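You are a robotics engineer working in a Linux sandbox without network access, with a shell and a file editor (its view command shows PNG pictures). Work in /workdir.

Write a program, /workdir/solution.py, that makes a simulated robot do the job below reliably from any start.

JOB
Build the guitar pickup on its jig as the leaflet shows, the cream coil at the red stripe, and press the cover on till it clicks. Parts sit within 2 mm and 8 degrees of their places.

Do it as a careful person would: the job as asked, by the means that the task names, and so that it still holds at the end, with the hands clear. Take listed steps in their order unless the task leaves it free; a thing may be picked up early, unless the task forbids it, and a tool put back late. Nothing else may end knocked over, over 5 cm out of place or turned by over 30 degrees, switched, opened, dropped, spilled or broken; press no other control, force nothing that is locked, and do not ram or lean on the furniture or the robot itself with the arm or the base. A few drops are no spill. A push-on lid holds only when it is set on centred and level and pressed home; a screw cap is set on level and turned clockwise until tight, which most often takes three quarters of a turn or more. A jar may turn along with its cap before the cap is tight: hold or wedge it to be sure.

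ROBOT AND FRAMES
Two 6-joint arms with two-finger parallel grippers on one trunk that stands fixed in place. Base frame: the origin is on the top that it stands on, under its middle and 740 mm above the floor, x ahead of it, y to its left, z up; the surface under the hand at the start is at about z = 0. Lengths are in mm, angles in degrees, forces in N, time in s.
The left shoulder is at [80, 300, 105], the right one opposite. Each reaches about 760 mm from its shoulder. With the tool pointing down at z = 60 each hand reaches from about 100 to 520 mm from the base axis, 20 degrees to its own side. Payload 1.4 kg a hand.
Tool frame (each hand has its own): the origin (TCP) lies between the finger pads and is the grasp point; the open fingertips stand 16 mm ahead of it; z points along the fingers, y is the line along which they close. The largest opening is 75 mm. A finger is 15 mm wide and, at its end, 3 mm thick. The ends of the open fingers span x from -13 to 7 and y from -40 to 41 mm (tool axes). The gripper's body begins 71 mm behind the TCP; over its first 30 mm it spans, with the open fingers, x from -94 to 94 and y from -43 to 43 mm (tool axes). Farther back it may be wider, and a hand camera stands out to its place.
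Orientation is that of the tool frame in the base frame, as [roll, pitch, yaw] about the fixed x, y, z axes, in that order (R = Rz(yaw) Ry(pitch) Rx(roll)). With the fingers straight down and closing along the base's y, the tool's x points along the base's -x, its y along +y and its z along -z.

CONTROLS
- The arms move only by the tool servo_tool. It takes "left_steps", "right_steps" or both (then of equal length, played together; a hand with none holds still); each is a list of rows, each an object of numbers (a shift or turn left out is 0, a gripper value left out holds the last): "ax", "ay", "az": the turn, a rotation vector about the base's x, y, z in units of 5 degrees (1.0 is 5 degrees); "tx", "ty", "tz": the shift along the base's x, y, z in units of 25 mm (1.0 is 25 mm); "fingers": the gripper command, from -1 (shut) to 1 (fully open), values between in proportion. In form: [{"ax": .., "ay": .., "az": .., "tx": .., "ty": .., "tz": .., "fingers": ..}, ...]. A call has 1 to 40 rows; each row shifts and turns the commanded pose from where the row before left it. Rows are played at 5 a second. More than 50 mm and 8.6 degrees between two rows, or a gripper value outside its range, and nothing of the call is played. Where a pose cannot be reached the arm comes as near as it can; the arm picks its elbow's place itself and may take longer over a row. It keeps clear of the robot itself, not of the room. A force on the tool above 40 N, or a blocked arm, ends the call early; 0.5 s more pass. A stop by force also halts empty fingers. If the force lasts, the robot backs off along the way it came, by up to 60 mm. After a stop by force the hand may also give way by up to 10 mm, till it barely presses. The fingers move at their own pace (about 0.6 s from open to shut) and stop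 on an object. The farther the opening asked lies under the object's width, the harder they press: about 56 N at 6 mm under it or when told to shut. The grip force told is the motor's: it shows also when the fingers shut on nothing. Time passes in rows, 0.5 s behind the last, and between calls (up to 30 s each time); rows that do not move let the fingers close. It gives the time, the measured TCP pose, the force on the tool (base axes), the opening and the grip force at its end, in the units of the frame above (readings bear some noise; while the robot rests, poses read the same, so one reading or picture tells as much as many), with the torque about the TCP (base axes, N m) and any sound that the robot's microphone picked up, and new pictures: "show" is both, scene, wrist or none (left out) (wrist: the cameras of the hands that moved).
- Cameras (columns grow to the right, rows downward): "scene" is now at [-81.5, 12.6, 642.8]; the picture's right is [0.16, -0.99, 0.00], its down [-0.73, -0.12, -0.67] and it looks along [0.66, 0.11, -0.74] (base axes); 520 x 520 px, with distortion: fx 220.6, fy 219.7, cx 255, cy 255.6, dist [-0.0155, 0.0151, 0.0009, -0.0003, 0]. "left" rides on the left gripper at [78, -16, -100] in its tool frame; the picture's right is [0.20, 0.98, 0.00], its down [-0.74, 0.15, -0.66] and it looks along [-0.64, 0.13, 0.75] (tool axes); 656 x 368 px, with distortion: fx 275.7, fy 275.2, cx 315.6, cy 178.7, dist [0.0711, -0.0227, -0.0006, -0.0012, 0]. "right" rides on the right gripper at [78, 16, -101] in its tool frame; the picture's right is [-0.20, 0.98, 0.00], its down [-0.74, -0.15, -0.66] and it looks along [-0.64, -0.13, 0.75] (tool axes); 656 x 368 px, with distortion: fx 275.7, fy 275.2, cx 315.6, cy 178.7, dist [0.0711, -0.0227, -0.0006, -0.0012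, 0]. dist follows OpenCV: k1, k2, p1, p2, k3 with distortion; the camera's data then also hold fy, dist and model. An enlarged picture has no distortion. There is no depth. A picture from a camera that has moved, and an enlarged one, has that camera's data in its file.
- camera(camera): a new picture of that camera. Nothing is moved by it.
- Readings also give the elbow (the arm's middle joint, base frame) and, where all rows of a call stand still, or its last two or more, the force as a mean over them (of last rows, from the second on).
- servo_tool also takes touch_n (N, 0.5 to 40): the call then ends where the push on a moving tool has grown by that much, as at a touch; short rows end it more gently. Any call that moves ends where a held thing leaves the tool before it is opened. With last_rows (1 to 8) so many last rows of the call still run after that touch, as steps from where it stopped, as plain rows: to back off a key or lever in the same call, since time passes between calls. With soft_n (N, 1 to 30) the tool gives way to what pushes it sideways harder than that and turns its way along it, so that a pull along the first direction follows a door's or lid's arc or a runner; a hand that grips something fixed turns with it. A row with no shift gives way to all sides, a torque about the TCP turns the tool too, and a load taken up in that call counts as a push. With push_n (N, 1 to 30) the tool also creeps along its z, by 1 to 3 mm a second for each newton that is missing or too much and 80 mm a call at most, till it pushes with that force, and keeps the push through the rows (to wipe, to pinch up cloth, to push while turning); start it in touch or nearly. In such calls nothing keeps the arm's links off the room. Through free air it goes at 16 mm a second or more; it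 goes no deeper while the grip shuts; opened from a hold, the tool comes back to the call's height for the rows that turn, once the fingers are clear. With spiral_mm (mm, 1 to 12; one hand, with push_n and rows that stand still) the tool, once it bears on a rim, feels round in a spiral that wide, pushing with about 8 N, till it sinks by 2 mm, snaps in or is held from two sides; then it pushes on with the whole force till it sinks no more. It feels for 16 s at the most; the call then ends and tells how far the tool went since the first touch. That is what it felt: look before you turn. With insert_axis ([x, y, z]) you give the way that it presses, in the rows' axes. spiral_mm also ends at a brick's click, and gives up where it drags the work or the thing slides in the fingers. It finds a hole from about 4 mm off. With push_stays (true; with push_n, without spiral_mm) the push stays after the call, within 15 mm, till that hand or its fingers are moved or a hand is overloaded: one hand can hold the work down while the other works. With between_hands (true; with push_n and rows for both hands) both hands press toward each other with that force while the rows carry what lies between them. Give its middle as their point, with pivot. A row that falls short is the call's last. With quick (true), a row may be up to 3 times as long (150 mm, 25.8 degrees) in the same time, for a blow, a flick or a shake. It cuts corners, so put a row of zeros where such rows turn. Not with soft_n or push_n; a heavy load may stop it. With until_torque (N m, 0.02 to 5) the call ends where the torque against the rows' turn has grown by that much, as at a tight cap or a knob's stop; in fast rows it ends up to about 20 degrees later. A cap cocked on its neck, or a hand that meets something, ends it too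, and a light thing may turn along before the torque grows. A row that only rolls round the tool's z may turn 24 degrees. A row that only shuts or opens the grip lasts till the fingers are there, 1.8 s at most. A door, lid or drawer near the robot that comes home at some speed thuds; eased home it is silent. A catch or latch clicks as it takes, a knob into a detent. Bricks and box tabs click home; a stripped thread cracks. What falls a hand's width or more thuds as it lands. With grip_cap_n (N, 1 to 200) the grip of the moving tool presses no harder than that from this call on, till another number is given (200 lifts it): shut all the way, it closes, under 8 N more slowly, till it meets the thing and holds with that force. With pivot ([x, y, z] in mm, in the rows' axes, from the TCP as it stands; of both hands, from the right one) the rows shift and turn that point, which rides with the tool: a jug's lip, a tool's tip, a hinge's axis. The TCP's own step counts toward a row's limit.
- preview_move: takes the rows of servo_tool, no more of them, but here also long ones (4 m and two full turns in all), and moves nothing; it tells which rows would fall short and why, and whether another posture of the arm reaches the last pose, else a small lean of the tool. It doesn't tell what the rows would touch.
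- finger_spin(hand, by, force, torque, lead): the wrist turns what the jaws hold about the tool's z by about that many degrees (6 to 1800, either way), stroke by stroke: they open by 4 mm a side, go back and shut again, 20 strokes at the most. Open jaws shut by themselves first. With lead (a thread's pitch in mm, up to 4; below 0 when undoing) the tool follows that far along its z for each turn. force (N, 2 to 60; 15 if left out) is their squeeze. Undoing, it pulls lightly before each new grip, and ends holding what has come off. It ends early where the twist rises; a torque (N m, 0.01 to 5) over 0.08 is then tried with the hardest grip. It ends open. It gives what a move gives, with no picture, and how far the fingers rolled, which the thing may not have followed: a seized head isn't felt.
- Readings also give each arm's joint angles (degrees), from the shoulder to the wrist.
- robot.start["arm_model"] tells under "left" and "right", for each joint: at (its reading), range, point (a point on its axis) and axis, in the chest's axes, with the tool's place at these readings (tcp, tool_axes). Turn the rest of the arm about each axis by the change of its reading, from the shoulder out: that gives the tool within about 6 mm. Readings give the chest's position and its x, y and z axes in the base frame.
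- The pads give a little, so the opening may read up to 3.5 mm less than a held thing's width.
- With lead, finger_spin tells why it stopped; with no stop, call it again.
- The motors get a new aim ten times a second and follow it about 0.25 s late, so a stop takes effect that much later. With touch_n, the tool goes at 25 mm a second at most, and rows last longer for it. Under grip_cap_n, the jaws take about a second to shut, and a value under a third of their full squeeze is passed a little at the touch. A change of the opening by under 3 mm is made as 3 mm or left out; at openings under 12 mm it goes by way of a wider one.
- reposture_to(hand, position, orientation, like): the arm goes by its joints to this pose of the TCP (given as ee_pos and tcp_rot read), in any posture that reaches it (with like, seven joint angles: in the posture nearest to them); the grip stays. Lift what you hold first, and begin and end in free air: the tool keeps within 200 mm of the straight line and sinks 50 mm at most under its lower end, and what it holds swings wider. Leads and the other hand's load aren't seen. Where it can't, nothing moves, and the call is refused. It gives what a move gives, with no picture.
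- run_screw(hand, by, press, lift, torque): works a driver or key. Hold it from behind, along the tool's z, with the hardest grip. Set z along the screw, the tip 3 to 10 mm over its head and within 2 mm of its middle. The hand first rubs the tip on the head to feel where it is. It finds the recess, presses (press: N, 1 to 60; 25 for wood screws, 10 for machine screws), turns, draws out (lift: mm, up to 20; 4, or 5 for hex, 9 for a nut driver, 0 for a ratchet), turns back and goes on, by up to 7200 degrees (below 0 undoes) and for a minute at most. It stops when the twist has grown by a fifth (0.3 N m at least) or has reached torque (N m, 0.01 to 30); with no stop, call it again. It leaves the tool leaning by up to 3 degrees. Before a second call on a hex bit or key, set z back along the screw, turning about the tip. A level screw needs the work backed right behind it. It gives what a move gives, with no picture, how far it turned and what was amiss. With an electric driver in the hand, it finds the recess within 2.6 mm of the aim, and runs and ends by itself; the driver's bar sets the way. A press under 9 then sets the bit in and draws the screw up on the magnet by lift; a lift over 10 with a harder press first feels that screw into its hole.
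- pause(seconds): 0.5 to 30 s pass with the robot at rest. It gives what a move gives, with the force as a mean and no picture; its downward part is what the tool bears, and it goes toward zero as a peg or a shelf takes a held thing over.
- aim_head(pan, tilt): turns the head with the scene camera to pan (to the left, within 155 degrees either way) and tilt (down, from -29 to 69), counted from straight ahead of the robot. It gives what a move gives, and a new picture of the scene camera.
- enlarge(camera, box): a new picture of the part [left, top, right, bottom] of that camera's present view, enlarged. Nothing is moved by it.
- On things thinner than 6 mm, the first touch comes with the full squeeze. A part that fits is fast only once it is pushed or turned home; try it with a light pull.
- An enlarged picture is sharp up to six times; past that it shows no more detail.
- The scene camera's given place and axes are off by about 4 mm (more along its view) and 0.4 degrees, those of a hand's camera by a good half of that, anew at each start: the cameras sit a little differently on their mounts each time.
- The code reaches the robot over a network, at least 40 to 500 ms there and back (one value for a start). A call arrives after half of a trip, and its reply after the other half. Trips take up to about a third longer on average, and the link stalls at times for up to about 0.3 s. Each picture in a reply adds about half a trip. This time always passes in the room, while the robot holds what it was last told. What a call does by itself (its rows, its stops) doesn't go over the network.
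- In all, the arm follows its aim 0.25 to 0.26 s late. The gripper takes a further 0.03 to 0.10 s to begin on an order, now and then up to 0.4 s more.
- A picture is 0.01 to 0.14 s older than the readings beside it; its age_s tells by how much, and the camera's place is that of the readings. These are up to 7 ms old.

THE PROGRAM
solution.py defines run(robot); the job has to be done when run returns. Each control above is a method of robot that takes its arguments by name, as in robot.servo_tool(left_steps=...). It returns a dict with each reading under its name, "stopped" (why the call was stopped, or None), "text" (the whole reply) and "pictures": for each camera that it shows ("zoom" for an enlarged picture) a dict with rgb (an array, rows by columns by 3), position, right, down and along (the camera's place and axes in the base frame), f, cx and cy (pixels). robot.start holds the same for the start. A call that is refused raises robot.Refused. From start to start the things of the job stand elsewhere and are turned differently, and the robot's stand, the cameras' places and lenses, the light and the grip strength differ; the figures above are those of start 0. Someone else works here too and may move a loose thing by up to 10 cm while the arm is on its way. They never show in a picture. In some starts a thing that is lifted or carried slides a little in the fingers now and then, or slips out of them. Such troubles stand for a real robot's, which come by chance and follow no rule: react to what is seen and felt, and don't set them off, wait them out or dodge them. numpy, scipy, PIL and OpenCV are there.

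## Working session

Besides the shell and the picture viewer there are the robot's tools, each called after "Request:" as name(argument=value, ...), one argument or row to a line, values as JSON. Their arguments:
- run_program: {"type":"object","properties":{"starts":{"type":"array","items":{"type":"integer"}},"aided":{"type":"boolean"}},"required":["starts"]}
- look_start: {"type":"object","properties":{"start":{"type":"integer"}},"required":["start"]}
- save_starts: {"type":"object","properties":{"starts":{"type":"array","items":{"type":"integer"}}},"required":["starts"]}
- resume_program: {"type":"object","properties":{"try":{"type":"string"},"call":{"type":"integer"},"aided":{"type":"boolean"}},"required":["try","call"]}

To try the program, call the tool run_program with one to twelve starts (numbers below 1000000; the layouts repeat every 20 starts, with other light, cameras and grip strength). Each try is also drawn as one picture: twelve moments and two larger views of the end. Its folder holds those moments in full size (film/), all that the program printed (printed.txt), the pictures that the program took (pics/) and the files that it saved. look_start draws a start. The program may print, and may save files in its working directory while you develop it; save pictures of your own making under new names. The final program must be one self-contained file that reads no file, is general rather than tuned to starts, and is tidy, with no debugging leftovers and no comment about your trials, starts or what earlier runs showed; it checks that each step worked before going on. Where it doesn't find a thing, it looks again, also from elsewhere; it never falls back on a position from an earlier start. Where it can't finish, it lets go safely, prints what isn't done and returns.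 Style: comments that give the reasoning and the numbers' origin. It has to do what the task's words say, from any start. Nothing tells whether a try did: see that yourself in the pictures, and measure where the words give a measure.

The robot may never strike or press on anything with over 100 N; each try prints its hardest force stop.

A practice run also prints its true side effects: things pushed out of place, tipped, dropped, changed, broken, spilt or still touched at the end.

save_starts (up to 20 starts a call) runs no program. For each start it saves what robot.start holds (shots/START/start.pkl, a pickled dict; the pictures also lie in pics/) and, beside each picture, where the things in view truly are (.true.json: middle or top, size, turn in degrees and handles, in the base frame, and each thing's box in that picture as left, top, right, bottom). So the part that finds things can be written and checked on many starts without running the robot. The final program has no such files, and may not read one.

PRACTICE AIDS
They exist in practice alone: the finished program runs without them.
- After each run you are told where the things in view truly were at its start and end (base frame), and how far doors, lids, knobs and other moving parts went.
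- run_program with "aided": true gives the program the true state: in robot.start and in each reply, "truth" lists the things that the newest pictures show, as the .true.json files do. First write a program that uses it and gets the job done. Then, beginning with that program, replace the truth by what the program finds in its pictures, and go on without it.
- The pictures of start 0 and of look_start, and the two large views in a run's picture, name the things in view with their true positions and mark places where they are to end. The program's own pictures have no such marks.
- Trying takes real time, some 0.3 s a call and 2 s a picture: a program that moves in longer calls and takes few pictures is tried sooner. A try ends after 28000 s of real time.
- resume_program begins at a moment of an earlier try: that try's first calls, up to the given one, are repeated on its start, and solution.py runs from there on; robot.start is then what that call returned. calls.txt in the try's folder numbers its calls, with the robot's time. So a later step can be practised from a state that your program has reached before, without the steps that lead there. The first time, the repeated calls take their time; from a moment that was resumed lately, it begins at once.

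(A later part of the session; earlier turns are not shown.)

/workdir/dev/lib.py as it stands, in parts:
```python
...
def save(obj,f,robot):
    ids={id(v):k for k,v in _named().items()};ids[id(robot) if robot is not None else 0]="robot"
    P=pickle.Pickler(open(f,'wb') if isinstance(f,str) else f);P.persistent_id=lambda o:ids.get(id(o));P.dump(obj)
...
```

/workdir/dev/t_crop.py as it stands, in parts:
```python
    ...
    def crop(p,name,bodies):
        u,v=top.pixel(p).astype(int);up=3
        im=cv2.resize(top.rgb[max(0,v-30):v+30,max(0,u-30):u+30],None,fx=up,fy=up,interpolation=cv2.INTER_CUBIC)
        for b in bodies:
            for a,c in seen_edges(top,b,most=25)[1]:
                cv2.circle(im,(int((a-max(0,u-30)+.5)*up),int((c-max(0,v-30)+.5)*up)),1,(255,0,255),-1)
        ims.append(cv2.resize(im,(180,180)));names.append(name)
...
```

Request:
run_program(
  starts=[118,119,120,121,122,123],
)

```text
start 118: the program ran to its end; ended at 1125 s after 766 calls; force stops 0; side effects: none; picture: runs/042_start118/film.png
truly, at the start (base frame, mm): pickup baseplate middle [361.0, 221.0, 29.0], turned -93.0 degrees; bar magnet middle [356.0, 136.0, 23.0], turned -93.0 degrees; maple spacer middle [306.0, 139.0, 23.0], turned -93.0 degrees; maple spacer middle [261.0, 142.0, 23.0], turned -93.0 degrees; cream coil bobbin middle [238.0, 292.0, 15.0], turned 89.0 degrees; black coil bobbin middle [210.0, 86.0, 6.0], turned 92.0 degrees; silver pole piece middle [380.0, -142.0, 21.0], turned 161.0 degrees; silver pole piece middle [353.0, -275.0, 21.0], turned 33.0 degrees; silver pole piece middle [388.0, -331.0, 9.0], turned 129.0 degrees; gold pole piece middle [364.0, -306.0, 21.0], turned 6.0 degrees; open pickup cover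 middle [404.0, -177.0, 18.0], turned 179.0 degrees; red mini plug middle [374.0, 312.0, 5.0], turned 90.0 degrees; red mini plug middle [374.0, 348.0, 5.0], turned 90.0 degrees; red harness lead middle [449.0, 330.0, 2.0]; blue mini plug middle [374.0, -352.0, 5.0], turned 90.0 degrees; red mini plug middle [374.0, 382.0, 5.0], turned 90.0 degrees
truly, at the end (base frame, mm): pickup baseplate middle [300.0, -20.0, 33.0], turned -90.0 degrees; bar magnet middle [300.0, -20.0, 36.0], turned -90.0 degrees; cream coil bobbin middle [291.0, -20.0, 45.0], turned -90.0 degrees; black coil bobbin middle [309.0, -20.0, 45.0], turned 90.0 degrees; silver pole piece middle [291.0, -15.0, 42.0], turned 176.0 degrees; silver pole piece middle [291.0, -25.0, 42.0], turned -115.0 degrees; silver pole piece middle [291.0, -35.0, 42.0], turned -177.0 degrees; silver pole piece middle [291.0, 5.0, 42.0], turned -117.0 degrees; silver pole piece middle [291.0, -5.0, 42.0], turned 81.0 degrees; silver pole piece middle [291.0, -45.0, 42.0], turned 176.0 degrees; gold pole piece middle [309.0, 5.0, 42.0], turned 76.0 degrees; gold pole piece middle [309.0, -5.0, 42.0], turned -118.0 degrees; gold pole piece middle [309.0, -35.0, 42.0], turned 177.0 degrees; gold pole piece middle [309.0, -25.0, 42.0], turned 170.0 degrees; gold pole piece middle [309.0, -15.0, 42.0], turned 56.0 degrees; gold pole piece middle [309.0, -45.0, 42.0], turned -76.0 degrees
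Trouble: the part is no longer there.
Trouble: the part is no longer there.
The pickup is built.

start 119: the program ran to its end; ended at 478 s after 346 calls; force stops 0; side effects: none; picture: runs/042_start119/film.png
truly, at the start (base frame, mm): pickup baseplate middle [350.0, 125.0, 29.0], turned -90.0 degrees; bar magnet middle [350.0, 40.0, 23.0], turned -90.0 degrees; maple spacer middle [300.0, 40.0, 23.0], turned -90.0 degrees; maple spacer middle [255.0, 40.0, 23.0], turned -90.0 degrees; cream coil bobbin middle [224.0, 146.0, 18.0], turned -124.0 degrees; black coil bobbin middle [414.0, 100.0, 9.0], turned -99.0 degrees; silver pole piece middle [377.0, -244.0, 21.0], turned 124.0 degrees; silver pole piece middle [343.0, -313.0, 21.0], turned -139.0 degrees; gold pole piece middle [348.0, -239.0, 21.0], turned 152.0 degrees; gold pole piece middle [379.0, -273.0, 21.0], turned -131.0 degrees; gold pole piece middle [366.0, -304.0, 21.0], turned 21.0 degrees; gold pole piece middle [399.0, -244.0, 9.0], turned 77.0 degrees; open pickup cover middle [352.0, -404.0, 22.0], turned -39.0 degrees; red mini plug middle [374.0, 282.0, 5.0], turned 90.0 degrees; red mini plug middle [374.0, 318.0, 5.0], turned 90.0 degrees; red mini plug middle [374.0, 248.0, 5.0], turned 90.0 degrees
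truly, at the end (base frame, mm): pickup baseplate middle [300.0, -120.0, 33.0], turned -90.0 degrees; maple spacer middle [286.0, -120.0, 36.0], turned -90.0 degrees; maple spacer middle [315.0, -120.0, 36.0], turned -90.0 degrees; cream coil bobbin middle [291.0, -120.0, 45.0], turned -91.0 degrees; black coil bobbin middle [203.0, -121.0, 6.0], turned 94.0 degrees; silver pole piece middle [214.0, -251.0, 9.0], turned -65.0 degrees; gold pole piece middle [237.0, -213.0, 2.0], turned -164.0 degrees; open pickup cover middle [352.0, -404.0, 22.0], turned -39.0 degrees; pickup jig middle [300.0, -120.0, 16.0], turned -90.0 degrees; pole piece board middle [305.0, -325.0, 10.0], turned -90.0 degrees; yellow mini plug middle [374.0, 458.0, 5.0], turned 90.0 degrees; coil parts board middle [305.0, 85.0, 14.0], turned -90.0 degrees; yellow mini plug middle [374.0, 422.0, 5.0], turned 90.0 degrees; red mini plug middle [374.0, 388.0, 5.0], turned 90.0 degrees; red mini plug middle [374.0, 352.0, 5.0], turned 90.0 degrees; red mini plug middle [374.0, 318.0, 5.0], turned 90.0 degrees
Trouble: the arm has not followed.
Trouble: the arm has not followed.
Trouble: the arm has not followed.
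Trouble: the arm has not followed.
Trouble: the arm has not followed.
Trouble: the arm has not followed.
Trouble: the arm has not followed.
Trouble: the arm has not followed.
Trouble: the arm has not followed.
Trouble: the arm has not followed.
Trouble: the arm has not followed.
Trouble: the arm has not followed.
Trouble: the arm has not followed.
Trouble: the arm has not followed.
Trouble: the arm has not followed.
Trouble: the arm has not followed.
Trouble: the arm has not followed.
Trouble: the arm has not followed.
Trouble: the arm has not followed.
Trouble: the arm has not followed.
Trouble: the arm has not followed.
Trouble: the arm has not followed.
Trouble: the arm has not followed.
Trouble: the arm has not followed.
Trouble: the arm has not followed.
Trouble: the arm has not followed.
Trouble: the arm has not followed.
Trouble: the arm has not followed.
Trouble: the arm has not followed.
Trouble: the arm has not followed.
Trouble: the arm has not followed.
Trouble: the arm has not followed.
Trouble: the arm has not followed.
Trouble: the arm has not followed.
Trouble: the arm has not followed.
Trouble: the arm has not followed.
Trouble: the arm has not followed.
Trouble: the arm has not followed.
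Trouble: the arm has not followed.
Trouble: the arm has not followed.
Trouble: the arm has not followed.
Trouble: the arm has not followed.
Trouble: the arm has not followed.
Trouble: the arm has not followed.
Trouble: the arm has not followed.
Trouble: the arm has not followed.
Trouble: the arm has not followed.
Trouble: the arm has not followed.
Trouble: the arm has not followed.
Trouble: the arm has not followed.
Trouble: the arm has not followed.
Trouble: the arm has not followed.
Trouble: the arm has not followed.
Trouble: the arm has not followed.
Trouble: the arm has not followed.
Trouble: the arm has not followed.
Trouble: the arm has not followed.
Trouble: the arm has not followed.
Trouble: the arm has not followed.
Trouble: the arm has not followed.
Trouble: the arm has not followed.
The right arm can't be folded away.
Stopped, for the black coil does not go into its place. Not done: black coil, silver pole, silver pole, silver pole, silver pole, silver pole, silver pole, gold pole, gold pole, gold pole, gold pole, gold pole, gold pole, cover.

start 120: the program ran to its end; ended at 1093 s after 712 calls; force stops 0; side effects: none; picture: runs/042_start120/film.png
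truly, at the start (base frame, mm): pickup baseplate middle [350.0, 325.0, 29.0], turned -90.0 degrees; bar magnet middle [350.0, 240.0, 23.0], turned -90.0 degrees; maple spacer middle [300.0, 240.0, 23.0], turned -90.0 degrees; maple spacer middle [255.0, 240.0, 23.0], turned -90.0 degrees; cream coil bobbin middle [230.0, 359.0, 18.0], turned -18.0 degrees; black coil bobbin middle [400.0, 349.0, 6.0], turned -90.0 degrees; gold pole piece middle [397.0, -208.0, 9.0], turned -20.0 degrees; open pickup cover middle [374.0, -106.0, 22.0], turned -91.0 degrees; blue mini plug middle [374.0, -288.0, 5.0], turned 90.0 degrees; blue mini plug middle [374.0, -322.0, 5.0], turned 90.0 degrees; blue mini plug middle [374.0, -252.0, 5.0], turned 90.0 degrees; blue harness lead middle [449.0, -270.0, 2.0]; blue mini plug middle [374.0, -358.0, 5.0], turned 90.0 degrees; blue harness lead middle [449.0, -340.0, 2.0]; coil parts board middle [305.0, 285.0, 14.0], turned -90.0 degrees; blue mini plug middle [374.0, -392.0, 5.0], turned 90.0 degrees
truly, at the end (base frame, mm): pickup baseplate middle [300.0, 80.0, 33.0], turned 90.0 degrees; bar magnet middle [300.0, 80.0, 36.0], turned -89.0 degrees; cream coil bobbin middle [291.0, 80.0, 45.0], turned -90.0 degrees; black coil bobbin middle [309.0, 80.0, 45.0], turned -90.0 degrees; silver pole piece middle [291.0, 105.0, 42.0], turned -12.0 degrees; silver pole piece middle [291.0, 85.0, 42.0], turned 86.0 degrees; silver pole piece middle [291.0, 95.0, 42.0], turned -74.0 degrees; silver pole piece middle [291.0, 65.0, 42.0], turned -63.0 degrees; silver pole piece middle [291.0, 75.0, 42.0], turned -15.0 degrees; silver pole piece middle [291.0, 55.0, 42.0], turned 49.0 degrees; gold pole piece middle [309.0, 105.0, 42.0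], turned 49.0 degrees; gold pole piece middle [309.0, 85.0, 42.0], turned 4.0 degrees; gold pole piece middle [309.0, 65.0, 42.0], turned 91.0 degrees; gold pole piece middle [309.0, 75.0, 42.0], turned -130.0 degrees; gold pole piece middle [309.0, 95.0, 42.0], turned 114.0 degrees; gold pole piece middle [309.0, 55.0, 42.0], turned -70.0 degrees
The pickup is built.

start 121: the program ran to its end; ended at 1324 s after 822 calls; force stops 0; side effects: none; picture: runs/042_start121/film.png
truly, at the start (base frame, mm): pickup baseplate middle [350.0, 225.0, 29.0], turned -90.0 degrees; bar magnet middle [350.0, 140.0, 23.0], turned -90.0 degrees; maple spacer middle [300.0, 140.0, 23.0], turned -90.0 degrees; maple spacer middle [255.0, 140.0, 23.0], turned -90.0 degrees; cream coil bobbin middle [222.0, 152.0, 18.0], turned 107.0 degrees; black coil bobbin middle [404.0, 96.0, 14.0], turned -169.0 degrees; silver pole piece middle [360.0, -323.0, 9.0], turned -135.0 degrees; silver pole piece middle [401.0, -144.0, 9.0], turned -148.0 degrees; gold pole piece middle [388.0, -294.0, 21.0], turned 80.0 degrees; open pickup cover middle [400.0, -217.0, 20.0], turned 40.0 degrees; red mini plug middle [374.0, 312.0, 5.0], turned 90.0 degrees; red mini plug middle [374.0, 348.0, 5.0], turned 90.0 degrees; red harness lead middle [449.0, 330.0, 2.0]; blue mini plug middle [374.0, -352.0, 5.0], turned 90.0 degrees; red mini plug middle [374.0, 382.0, 5.0], turned 90.0 degrees; blue harness lead middle [449.0, -370.0, 2.0]
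truly, at the end (base frame, mm): pickup baseplate middle [300.0, -20.0, 33.0], turned -90.0 degrees; cream coil bobbin middle [291.0, -21.0, 45.0], turned 90.0 degrees; black coil bobbin middle [309.0, -20.0, 45.0], turned -90.0 degrees; open pickup cover middle [400.0, -217.0, 20.0], turned 40.0 degrees; yellow scrap tray middle [265.0, -532.0, 13.0], turned -90.0 degrees; blue mini plug middle [374.0, -528.0, 5.0], turned 90.0 degrees; blue mini plug middle [374.0, -492.0, 5.0], turned 90.0 degrees; yellow mini plug middle [374.0, 522.0, 5.0], turned 90.0 degrees; red mini plug middle [374.0, 488.0, 5.0], turned 90.0 degrees; yellow mini plug middle [374.0, 558.0, 5.0], turned 90.0 degrees; blue mini plug middle [374.0, -458.0, 5.0], turned 90.0 degrees; red mini plug middle [374.0, 452.0, 5.0], turned 90.0 degrees; blue mini plug middle [374.0, -422.0, 5.0], turned 90.0 degrees; red mini plug middle [374.0, 418.0, 5.0], turned 90.0 degrees; blue mini plug middle [374.0, -388.0, 5.0], turned 90.0 degrees; red mini plug middle [374.0, 382.0, 5.0], turned 90.0 degrees
Trouble: the part does not go in.
Stopped, for no silver pole is to be found. Not done: silver pole, gold pole, gold pole, gold pole, gold pole, gold pole, gold pole, cover.

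start 122: the program ran to its end; ended at 1822 s after 1338 calls; force stops 0; side effects: none; picture: runs/042_start122/film.png
truly, at the start (base frame, mm): pickup baseplate middle [304.0, 320.0, 29.0], turned -93.0 degrees; bar magnet middle [299.0, 235.0, 23.0], turned -93.0 degrees; maple spacer middle [249.0, 238.0, 23.0], turned -93.0 degrees; maple spacer middle [204.0, 241.0, 23.0], turned -93.0 degrees; cream coil bobbin middle [234.0, 338.0, 18.0], turned -55.0 degrees; black coil bobbin middle [154.0, 326.0, 9.0], turned -97.0 degrees; open pickup cover middle [354.0, -143.0, 19.0], turned 148.0 degrees; blue harness lead middle [399.0, -270.0, 2.0]; blue harness lead middle [399.0, -340.0, 2.0]; blue mini plug middle [324.0, -288.0, 5.0], turned 90.0 degrees; blue mini plug middle [324.0, -322.0, 5.0], turned 90.0 degrees; blue mini plug middle [324.0, -252.0, 5.0], turned 90.0 degrees; blue mini plug middle [324.0, -358.0, 5.0], turned 90.0 degrees; blue harness lead middle [399.0, -410.0, 2.0]; blue mini plug middle [324.0, -392.0, 5.0], turned 90.0 degrees; coil parts board middle [257.0, 283.0, 14.0], turned -93.0 degrees
truly, at the end (base frame, mm): pickup baseplate middle [250.0, 80.0, 33.0], turned 90.0 degrees; cream coil bobbin middle [241.0, 80.0, 45.0], turned -91.0 degrees; black coil bobbin middle [259.0, 80.0, 45.0], turned -91.0 degrees; open pickup cover middle [352.0, 83.0, 10.0], turned -27.0 degrees; yellow scrap tray middle [215.0, -432.0, 13.0], turned -90.0 degrees; red mini plug middle [324.0, 518.0, 5.0], turned 90.0 degrees; red mini plug middle [324.0, 552.0, 5.0], turned 90.0 degrees; red mini plug middle [324.0, 482.0, 5.0], turned 90.0 degrees; red mini plug middle [324.0, 588.0, 5.0], turned 90.0 degrees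; red mini plug middle [324.0, 448.0, 5.0], turned 90.0 degrees; blue mini plug middle [324.0, -428.0, 5.0], turned 90.0 degrees; yellow mini plug middle [324.0, 622.0, 5.0], turned 90.0 degrees; red mini plug middle [324.0, 412.0, 5.0], turned 90.0 degrees; blue mini plug middle [324.0, -392.0, 5.0], turned 90.0 degrees; blue mini plug middle [324.0, -358.0, 5.0], turned 90.0 degrees; coil parts board middle [257.0, 283.0, 14.0], turned -93.0 degrees
Trouble: stopped in row 5 (left hand): the held thing left the tool; the commanded pose is now the measured one.
Stopped, for the time for this trial is over. Not done: cover.

start 123: the program ran to its end; ended at 1664 s after 1171 calls; force stops 0; side effects: none; picture: runs/042_start123/film.png
truly, at the start (base frame, mm): pickup baseplate middle [350.0, 175.0, 29.0], turned -90.0 degrees; bar magnet middle [350.0, 90.0, 23.0], turned -90.0 degrees; maple spacer middle [300.0, 90.0, 23.0], turned -90.0 degrees; maple spacer middle [255.0, 90.0, 23.0], turned -90.0 degrees; cream coil bobbin middle [388.0, 22.0, 6.0], turned 17.0 degrees; black coil bobbin middle [196.0, 125.0, 9.0], turned 87.0 degrees; silver pole piece middle [381.0, -259.0, 21.0], turned 45.0 degrees; silver pole piece middle [357.0, -183.0, 21.0], turned -71.0 degrees; gold pole piece middle [394.0, -236.0, 9.0], turned -152.0 degrees; gold pole piece middle [347.0, -265.0, 21.0], turned -52.0 degrees; open pickup cover middle [363.0, -340.0, 22.0], turned 25.0 degrees; red mini plug middle [374.0, 298.0, 5.0], turned 90.0 degrees; red mini plug middle [374.0, 262.0, 5.0], turned 90.0 degrees; red mini plug middle [374.0, 332.0, 5.0], turned 90.0 degrees; red harness lead middle [449.0, 280.0, 2.0]; red mini plug middle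 [374.0, 368.0, 5.0], turned 90.0 degrees
truly, at the end (base frame, mm): pickup baseplate middle [300.0, -70.0, 33.0], turned -90.0 degrees; cream coil bobbin middle [291.0, -70.0, 45.0], turned -90.0 degrees; black coil bobbin middle [309.0, -70.0, 45.0], turned 90.0 degrees; silver pole piece middle [291.0, -85.0, 42.0], turned 91.0 degrees; silver pole piece middle [291.0, -65.0, 42.0], turned -33.0 degrees; silver pole piece middle [291.0, -55.0, 42.0], turned -145.0 degrees; silver pole piece middle [291.0, -45.0, 42.0], turned 120.0 degrees; silver pole piece middle [291.0, -95.0, 42.0], turned 123.0 degrees; silver pole piece middle [291.0, -75.0, 42.0], turned -57.0 degrees; gold pole piece middle [309.0, -75.0, 42.0], turned -178.0 degrees; gold pole piece middle [309.0, -95.0, 42.0], turned -80.0 degrees; gold pole piece middle [309.0, -65.0, 42.0], turned -113.0 degrees; gold pole piece middle [309.0, -45.0, 42.0], turned 1.0 degrees; gold pole piece middle [309.0, -85.0, 42.0], turned -77.0 degrees; gold pole piece middle [309.0, -55.0, 42.0], turned -93.0 degrees; open pickup cover middle [300.0, -70.0, 42.0], turned 90.0 degrees
Trouble: the hand does not come over the part.
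Trouble: the hand does not come over the part.
Trouble: the hand does not come over the part.
Trouble: the arm has not followed.
Trouble: the hand does not come over the part.
Trouble: there is no way to set the part down.
Trouble: the fingers have not closed on the part.
Trouble: the jig or a board is not where it was.
Trouble: there is no way to set the part down.
The pickup is built.
```

```bash
cd /workdir; cmp solution.py /tmp/solution_v3.py && echo "v3 restored"; ls -ld --time-style=+%T runs/042* | awk '{print $6,$7}'; cat runs/042_start119/calls.txt | tail -150 | head -40; cat dev/src/d_arm.py
```

```text
v3 restored
06:43:47 runs/042_start118
06:25:21 runs/042_start119
06:42:57 runs/042_start120
06:45:24 runs/042_start121
06:58:53 runs/042_start122
06:56:38 runs/042_start123
197 279.9 s enlarge
198 281.0 s servo_tool
199 281.1 s enlarge
200 284.2 s servo_tool
201 284.3 s enlarge
202 285.8 s servo_tool
203 285.9 s enlarge
204 293.4 s servo_tool
205 293.5 s enlarge
206 299.1 s servo_tool
207 302.1 s servo_tool
208 302.2 s enlarge
209 304.1 s servo_tool
210 305.9 s servo_tool
211 306.0 s enlarge
212 307.9 s servo_tool
213 309.3 s servo_tool
214 310.2 s servo_tool
215 310.3 s enlarge
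216 312.2 s servo_tool
217 313.6 s servo_tool
218 315.1 s servo_tool
219 315.2 s enlarge
220 317.3 s servo_tool
221 317.4 s enlarge
222 320.1 s servo_tool
223 321.5 s servo_tool
224 323.9 s servo_tool
225 327.6 s servo_tool
226 328.6 s reposture_to
227 330.6 s servo_tool
228 331.5 s reposture_to
229 333.4 s servo_tool
230 334.3 s reposture_to
231 336.2 s servo_tool
232 337.1 s reposture_to
233 338.9 s servo_tool
234 339.8 s reposture_to
235 341.4 s servo_tool
236 342.2 s reposture_to
# ---------------------------------------------------------------- an arm

JOINTS = [0, 1, 3, 4, 5, 6]   # the readings' third joint is a dummy
BASE, SHOULDER, ELBOW, PITCH, YAW, ROLL = range(6)
OPEN = 75.0
DOUBT = 1.5                   # degrees by which a joint's reading is off, where nothing more is known
MAST = np.array([10, 0])      # where the scene camera's mast stands


class Trouble(Exception):
    """A step did not work; the table has to be looked over before the next try."""


def tool_down(yaw=0.0, lean=0.0):
    """Fingers down, closing along the base's y turned by yaw; a lean above 0 lowers the camera."""
    return turn([0, 0, 180 + yaw]) @ turn([180, 0, 0]) @ turn([0, -lean, 0])


def row_of(d):
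    return dict(zip(("tx", "ty", "tz", "ax", "ay", "az"), d / np.repeat([25, 5], 3)))


class Arm(Body):
    """One arm, driven joint by joint. T is the tool's true pose, as well as it is known.

    The true joint angles differ from the read ones by bias, which the hand's camera keeps up to date."""

    def __init__(self, robot, hand):
        super().__init__(np.eye(4))
        self.robot, self.hand = robot, hand
        model, chest = robot.start["arm_model"][hand], np.array(robot.start["chest position"]).round()
        self.axes = unit(np.array(model["axis"])[JOINTS])
        self.points = np.array(model["point"])[JOINTS] + chest
        self.zero, self.limits = np.array(model["at"])[JOINTS], np.array(model["range"])[JOINTS]
        self.home = pose(Rotation.from_matrix(np.array(model["tool_axes"]).T).as_matrix(), model["tcp"] + chest)
        self.bias, self.doubt = np.zeros(6), np.eye(6) * DOUBT ** 2
        self.anchor = self.bias   # the bias that the last good landmarks gave
        # The friction bands in degrees: [for a push, for a pulse][going up in angle, going down][joint].
        self.band = np.tile([[[0.7, 1.4, 0.9, 0.7, 0.7, 0.7]], [[0.8, 1.8, 1.0, 0.8, 0.8, 0.75]]], (1, 2, 1))
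        self.fingers = [Body(np.eye(4), shape, self) for shape in FINGERS]
        self.blind = self.fingers + [Body(np.eye(4), PALM, self)]   # what of the hand is in its camera's way
        self.held, self.taken, self.width, self.pictures = None, None, 0.0, 0
        self.adrift, self.clicked = False, False
        self.q = np.array(robot.start[hand + "_joint angles"])[JOINTS]
        self.note(robot.start)
        self.aim = self.q.copy()
        self.lens = View(robot.start["pictures"][hand])
        self.told_mount = inv(self.chain(self.q)[0]) @ self.lens.told
        self.mount = self.told_mount

    def frames(self, q):
        """The tool's pose at these joint angles, and each joint's axis and a point on it."""
        T, axes, points = np.eye(4), [], []
        for axis, point, by in zip(self.axes, self.points, q - self.zero):
            axes.append(T[:3, :3] @ axis)
            points.append(carry(T, point))
            R = turn(axis * by)
            T = T @ pose(R, point - R @ point)
        return T @ self.home, np.array(axes), np.array(points)

    def chain(self, q):
        """The tool's pose at these joint angles, and its nudge per degree of each joint."""
        T, axes, points = self.frames(q)
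        return T, np.r_[np.radians(cross(axes, T[:3, 3] - points)).T, axes.T]

    def solve(self, T, q):
        """The joint angles near q that give pose T, or None."""
        for _ in range(25):
            now, J = self.chain(q)
            step = np.linalg.lstsq(J, offset(T, now), rcond=1e-5)[0]
            q = q + step * min(1.0, 25 / max(np.abs(step).max(), 1e-9))
            if np.abs(step).max() < 2e-3:
                return q if norm(offset(T, now)) < 0.1 else None
        return None

    def posture(self, T, margin=3.0):
        """True joint angles for pose T with the elbow up and that margin to all limits, or None."""
        out = T[:2, 3] - self.points[BASE, :2]
        q = np.array([heading(out) * self.axes[BASE, 2], 20, 90, 60, 90, 0])
        now, J = self.chain(q)
        q[5] = np.clip(offset(T, now)[3:] @ J[3:, 5], -150, 150)
        q = self.solve(T, q)
        if q is None or np.minimum(q - self.bias - self.limits[:, 0], self.limits[:, 1] - q + self.bias).min() < margin:
            return None
        return q

    def room(self, q):
        """How far the arm is from where the robot would stop it, to keep clear of its upper arm, its column and
        the camera's mast. The distances were fitted to what preview_move allows; they hold for the read angles."""
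        T, _, points = self.frames(q - self.bias)
        upper, column = points[[SHOULDER, ELBOW]], points[BASE] * [1, 1, 0] + np.outer((0, 70), EZ)
        body, nose, camera, tcp = carry(T, [(-44, 0, -50), (-44, 0, 0), (78, self.mount[1, 3], -160), (0, 0, 0)])
        return min(beside(body, *upper) - 115, beside(nose, *upper) - 92, beside(camera, *upper) - 77,
                   beside(body, *column) - 146, beside(tcp, *column) - 96, norm(body[:2] - MAST) - 146,
                   beside(MAST, *points[[ELBOW, PITCH], :2]) - 120)

    def note(self, reply):
        """Takes a reply's readings. The pose is read finer than the joint angles, so they come from it."""
        h, before = self.hand, self.q
        R = Rotation.from_euler("xyz", reply[h + "_tcp_rot"], degrees=True).as_matrix()
        self.q = np.array(reply[h + "_joint angles"])[JOINTS]
        self.read(pose(R, reply[h + "_ee_pos"]))
        self.opening, self.time = reply[h + "_grip_width"], reply["t"]
        heard = " ".join(line for line in reply["text"].splitlines() if line.startswith("heard"))
        self.clicked |= "snap" in heard or "click" in heard
        if heard: log('HEARD', heard)  #D
        for side, finger in zip(SIGNS, self.fingers):
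            finger.link = at(y=side * max(self.opening, 0) / 2)
        # The bias drifts with the posture; the readings are good to 0.06 degrees; the base's gears have play.
        gone = np.abs(self.q - before)
        self.doubt += np.eye(6) * (min(0.012 * gone.max(), 0.6) ** 2 + 0.05 ** 2)
        self.doubt[BASE, BASE] += (0.3 * (gone[BASE] > 0.15) + min(0.012 * gone[BASE], 0.6)) ** 2
        return reply

    def read(self, T):
        q = self.solve(T, self.q)
        self.q = self.q if q is None else q
        self.T, self.J = self.chain(self.q + self.bias)

    def play(self, aims, opening=None, **options):
        """One row for each of these joint aims, or more where a row would be too long."""
        rows, ends = [], [self.aim]
        todo = [q.clip(self.limits[:, 0] + 0.3, self.limits[:, 1] - 0.3) for q in aims[::-1]]
        while todo:
            d = offset(self.chain(todo[-1])[0], self.chain(ends[-1])[0])
            if norm(d[:3]) > 49 or norm(d[3:]) > 8.5:
                todo.append((todo[-1] + ends[-1]) / 2)
            else:
                ends.append(np.array(todo.pop()))
                rows.append(row_of(d))
        if opening is not None:
            rows[0]["fingers"] = 2 * opening / OPEN - 1
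        for k in range(0, len(rows), 40):
            reply = self.note(self.robot.servo_tool(**{self.hand + "_steps": rows[k:k + 40]}, **options))
            self.aim = ends[min(k + 40, len(rows))]
            # Friction leaves a joint 3 degrees off at the most; more means that the robot has held it back.
            if reply["stopped"]:
                log('STOPPED', reply['stopped'], self.opening, reply[self.hand + '_force'], self.q - self.aim)  #D
                self.resync()
                raise Trouble(reply["stopped"])
            if np.abs(self.q - self.aim).max() > 5 and not self.adrift:
                log('ASTRAY', self.q, self.q - self.aim, self.room(self.q + self.bias))  #D
                # Rows may not get it out again, so it goes back by its joints, some rows along the way it came.
                self.resync(ends[max(0, norm(np.array(ends) - self.q).argmin() - 4)])
                raise Trouble("the arm has not followed")
        if self.held and not self.holds():
            raise Trouble("the part has slipped out")
        return reply

    def holds(self):
        return self.opening > self.width / 2

    def steps(self, a, b, shift=35.0, spin=7.5):
        """Joint aims from a to b, about that many mm and degrees apart at the most."""
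        d = self.chain((a + b) / 2)[1] @ (b - a)
        n = int(max(1, np.ceil(max(norm(d[:3]) / shift, norm(d[3:]) / spin, np.abs(b - a).max() / 11))))
        return [a + (b - a) * k / n for k in range(1, n + 1)]

    def resync(self, back=None):
        """A stopped call leaves the motors' aim unknown. An absolute move sets it, to the present posture
        unless one to go back to is given and can be reached."""
        for q in [back] * (back is not None) + [self.q]:
            T, self.aim = self.chain(q)[0], q.copy()
            angles = Rotation.from_matrix(T[:3, :3]).as_euler("xyz", degrees=True)
            try:
                self.note(self.robot.reposture_to(hand=self.hand, position=T[:3, 3].tolist(),
                                                  orientation=angles.tolist(), like=np.insert(q, 2, 0).tolist()))
            except self.robot.Refused:
                log('RESYNC REFUSED')  #D
                self.adrift = True
            else:
                self.adrift = False
                return

    def lead(self, way, brief=False):
        """How far the aim has to lead each joint, the way that it is to go, before friction lets go."""
        return np.sign(way) * self.band[np.broadcast_to(brief, 6).astype(int), (way < 0).astype(int), range(6)]

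    def follow(self, path, opening=None):
        """Goes through these true joint angles, with the aim leading by most of the friction."""
        aims, before = [], self.q
        for q in path:
            q = q - self.bias
            way = np.where(np.abs(q - before) > 0.3, q - before, 0)
            aims += [step + 0.8 * self.lead(way) for step in self.steps(before, q)]
            before = q
        self.play(aims + [aims[-1], before], opening)
        log('   follow', self.q - self.aim)  #D
        if np.abs(self.q - self.aim).max() > 3.5:   # where the robot has held the arm back, it has shifted the aim
            log('RESYNC')  #D
            self.resync()

    def nudge(self, dq, pace=0.8, learn=True, together=False):
        """Moves the joints by dq, pace degrees a row. A joint follows a brief pulse by half of what exceeds
        its friction band and a longer push by all of it; the bands are learned from what nudges achieve."""
        q, brief = self.q, np.abs(dq) < 0.55
        if together:
            brief[:] = brief.all()
        # A joint that is to stay keeps its aim, or it would creep on under its load.
        start, lead = np.where(dq, q, self.aim), self.lead(dq, brief)
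        end = start + dq + (dq != 0) * (self.band[0, 0] - self.band[0, 1]) / 2
        n = 0 if brief.all() else int(np.ceil(np.abs(dq).max() / pace))
        aims = [start + ~brief * (lead + dq * min(1, k / n)) for k in range(1, n + 2) if n]
        if dq[brief].any():
            aims.append(np.where(brief, start + lead + 2 * dq, end))
        reply = self.play(aims + [end])
        short = (dq - (self.q - q)) * np.sign(dq) * np.where(brief, 2, 1)
        for j in np.flatnonzero(dq) if learn else ():
            k = int(brief[j]), int(dq[j] < 0), j
            widest = 3.0 if j == SHOULDER else 2.0
            self.band[k] = np.clip(self.band[k] + np.clip(0.5 * short[j], -0.3, 0.3), 0.2, widest)
        log('   nudge', dq, 'got', self.q - q);note_band(self, q, dq, brief, lead, learn)  #D
        return reply

    def grip(self, opening, **options):
        return self.play([self.aim] * 3, opening, **options)

    def trust(self, cov):
        """Takes over the pose T that a picture has corrected, with twice its covariance: older pictures fade."""
        q = self.solve(self.T, self.q + self.bias)
        if q is not None:
            back = np.linalg.inv(self.J)
            sizes, ways = np.linalg.eigh(2 * back @ cov @ back.T)
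            self.bias, self.doubt = q - self.q, ways * sizes.clip(1e-6, DOUBT ** 2) @ ways.T
        self.T, self.J = self.chain(self.q + self.bias)

    def rise(self, q, link=np.eye(4)):
        """Joint steps that lift a point of the hand by 1 mm. The shoulder does it alone where its arc is
        steep, for the other joints then stay stuck and the path is known; else the wrist helps. Close to
        the base the shoulder has no lever, and the hand backs off along its own axis."""
        T, J = self.chain(q)
        J = np.r_[J[:3] + np.radians(cross(J[3:].T, T[:3, :3] @ link[:3, 3])).T, J[3:]]
        out = (T[:3, 3] - self.points[BASE]) * [1, 1, 0]
        radial, v = unit(out) @ J[:3], np.zeros(6)
        if norm(out) < 140:
            team = [SHOULDER, ELBOW, PITCH]
            v[team] = np.linalg.solve([radial[team], J[2, team], np.ones(3)], [unit(out) @ T[:3, 2] / T[2, 2], 1, 0])
        else:
            team, slope = [SHOULDER, PITCH], radial[SHOULDER] / J[2, SHOULDER]
            v[team] = np.linalg.solve([radial[team], J[2, team]], [slope if abs(slope) < 0.33 else 0, 1])
        return np.where(np.abs(v) < 1e-6, 0, v)

    def picture(self, points=None, least=110):
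        """An enlarged picture round these points; all of the view without any."""
        self.lens.T = self.T @ self.mount
        view = View(self.robot.enlarge(camera=self.hand, box=self.lens.box(points, least))["pictures"]["zoom"])
        # Where the camera is told to sit on the hand is averaged, for each reading is noisy by 0.3 mm.
        self.pictures += 1
        told = inv(self.chain(self.q)[0]) @ view.told
        self.told_mount = nudged(self.told_mount, offset(told, self.told_mount) / min(self.pictures + 1, 25))
        self.read(view.told @ inv(self.told_mount))
        view.carrier, view.link = self, self.mount
        return view

    def calibrate(self):
        """Finds how the camera sits on the hand (off by 2.5 mm, 0.25 degrees) from the open fingers."""
        view = self.picture(carry(self.T, np.r_[rect(30, 96, -12, x=-9), rect(14, 90, TIP + 4)]))
        fit = seek(view, view, spread(2.5, 0.25), self.fingers, ())
        log('mount', self.hand, offset(view.link, self.told_mount), [round(fit.share[f], 2) for f in self.fingers])  #D
        if min(fit.share[finger] for finger in self.fingers) < 0.3:
            raise Trouble("the %s camera does not show its fingers" % self.hand)
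        self.mount = view.link
```

View /workdir/runs/042_start119/film.png

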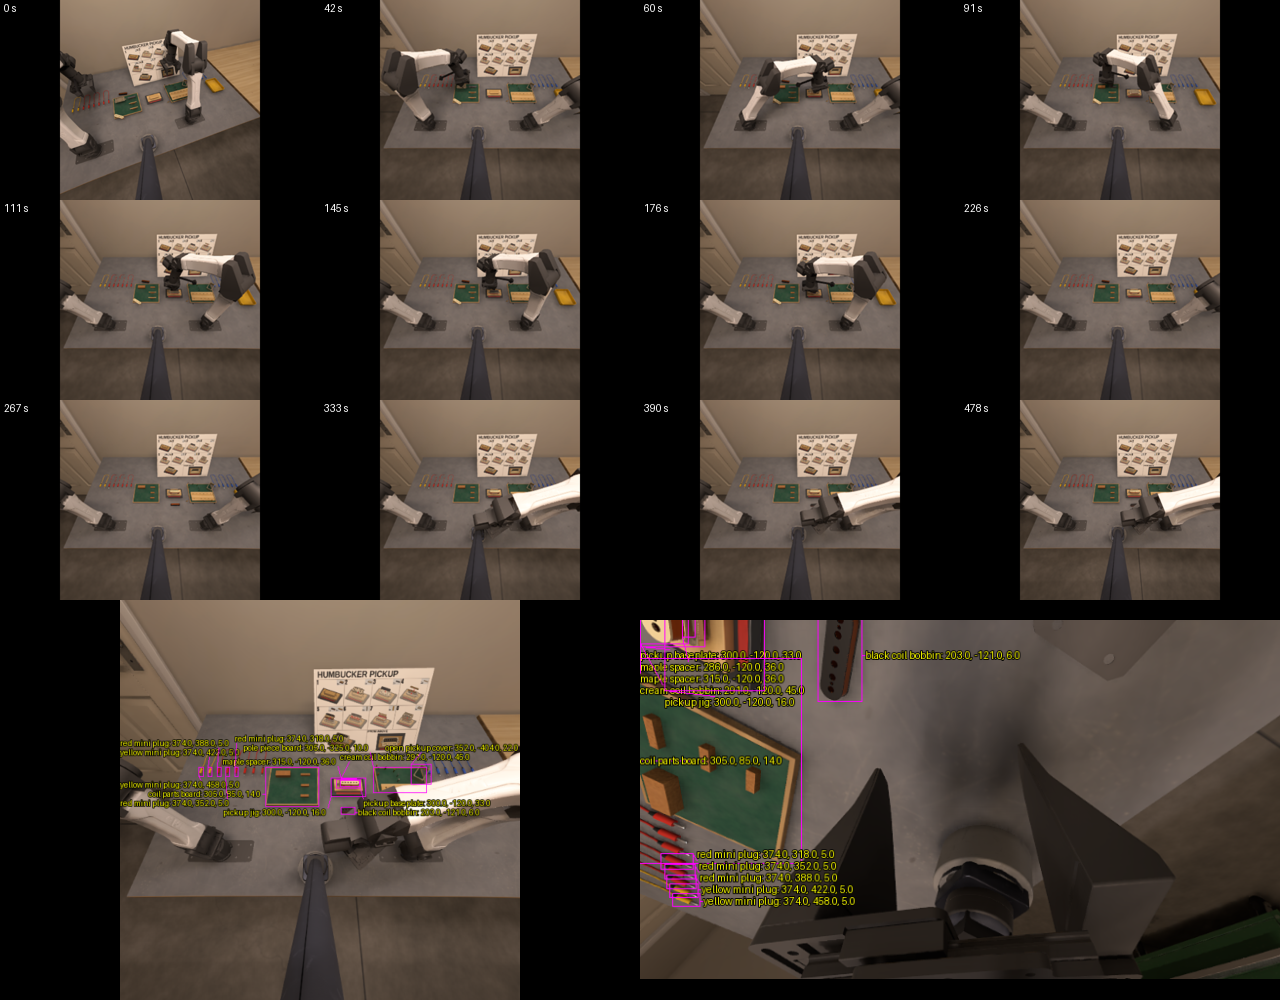

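```bash
cd /workdir; python3 -c "
from PIL import Image
S=Image.new('RGB',(2560,1200))
for k,s in enumerate((118,120,123,121,122)):
    im=Image.open(f'runs/042_start{s}/film.png'); S.paste(im.crop((0,600,1280,1000)),(1280*(k%2),400*(k//2)))
S.save('/tmp/ends.png')"
```

```text
(no output)
```

View /tmp/ends.png

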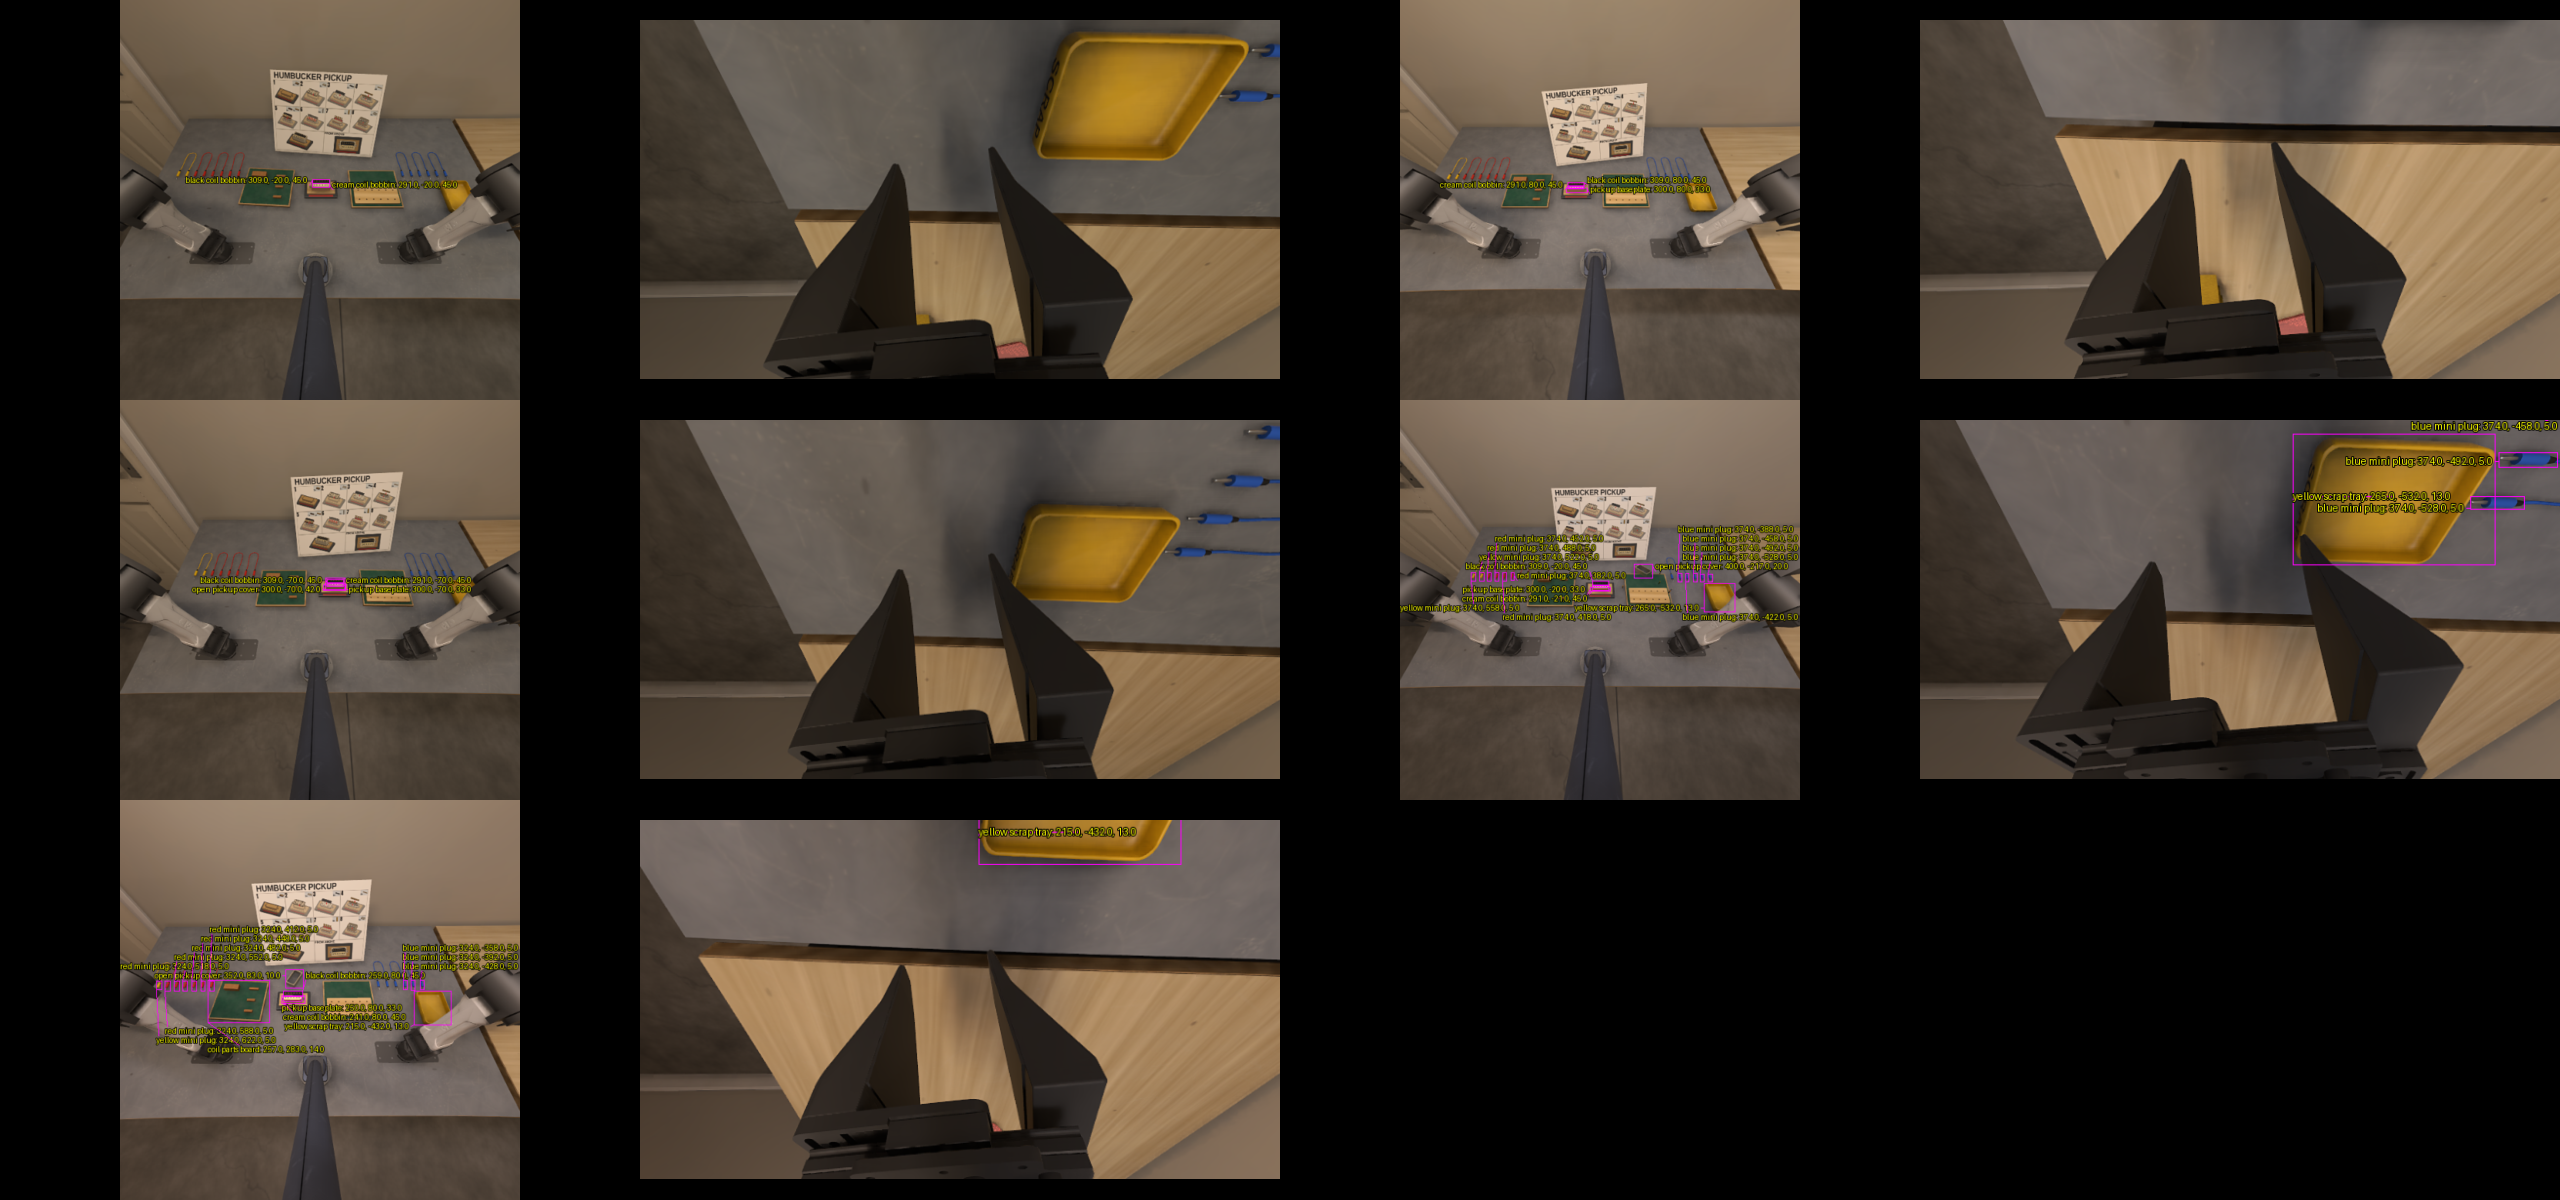

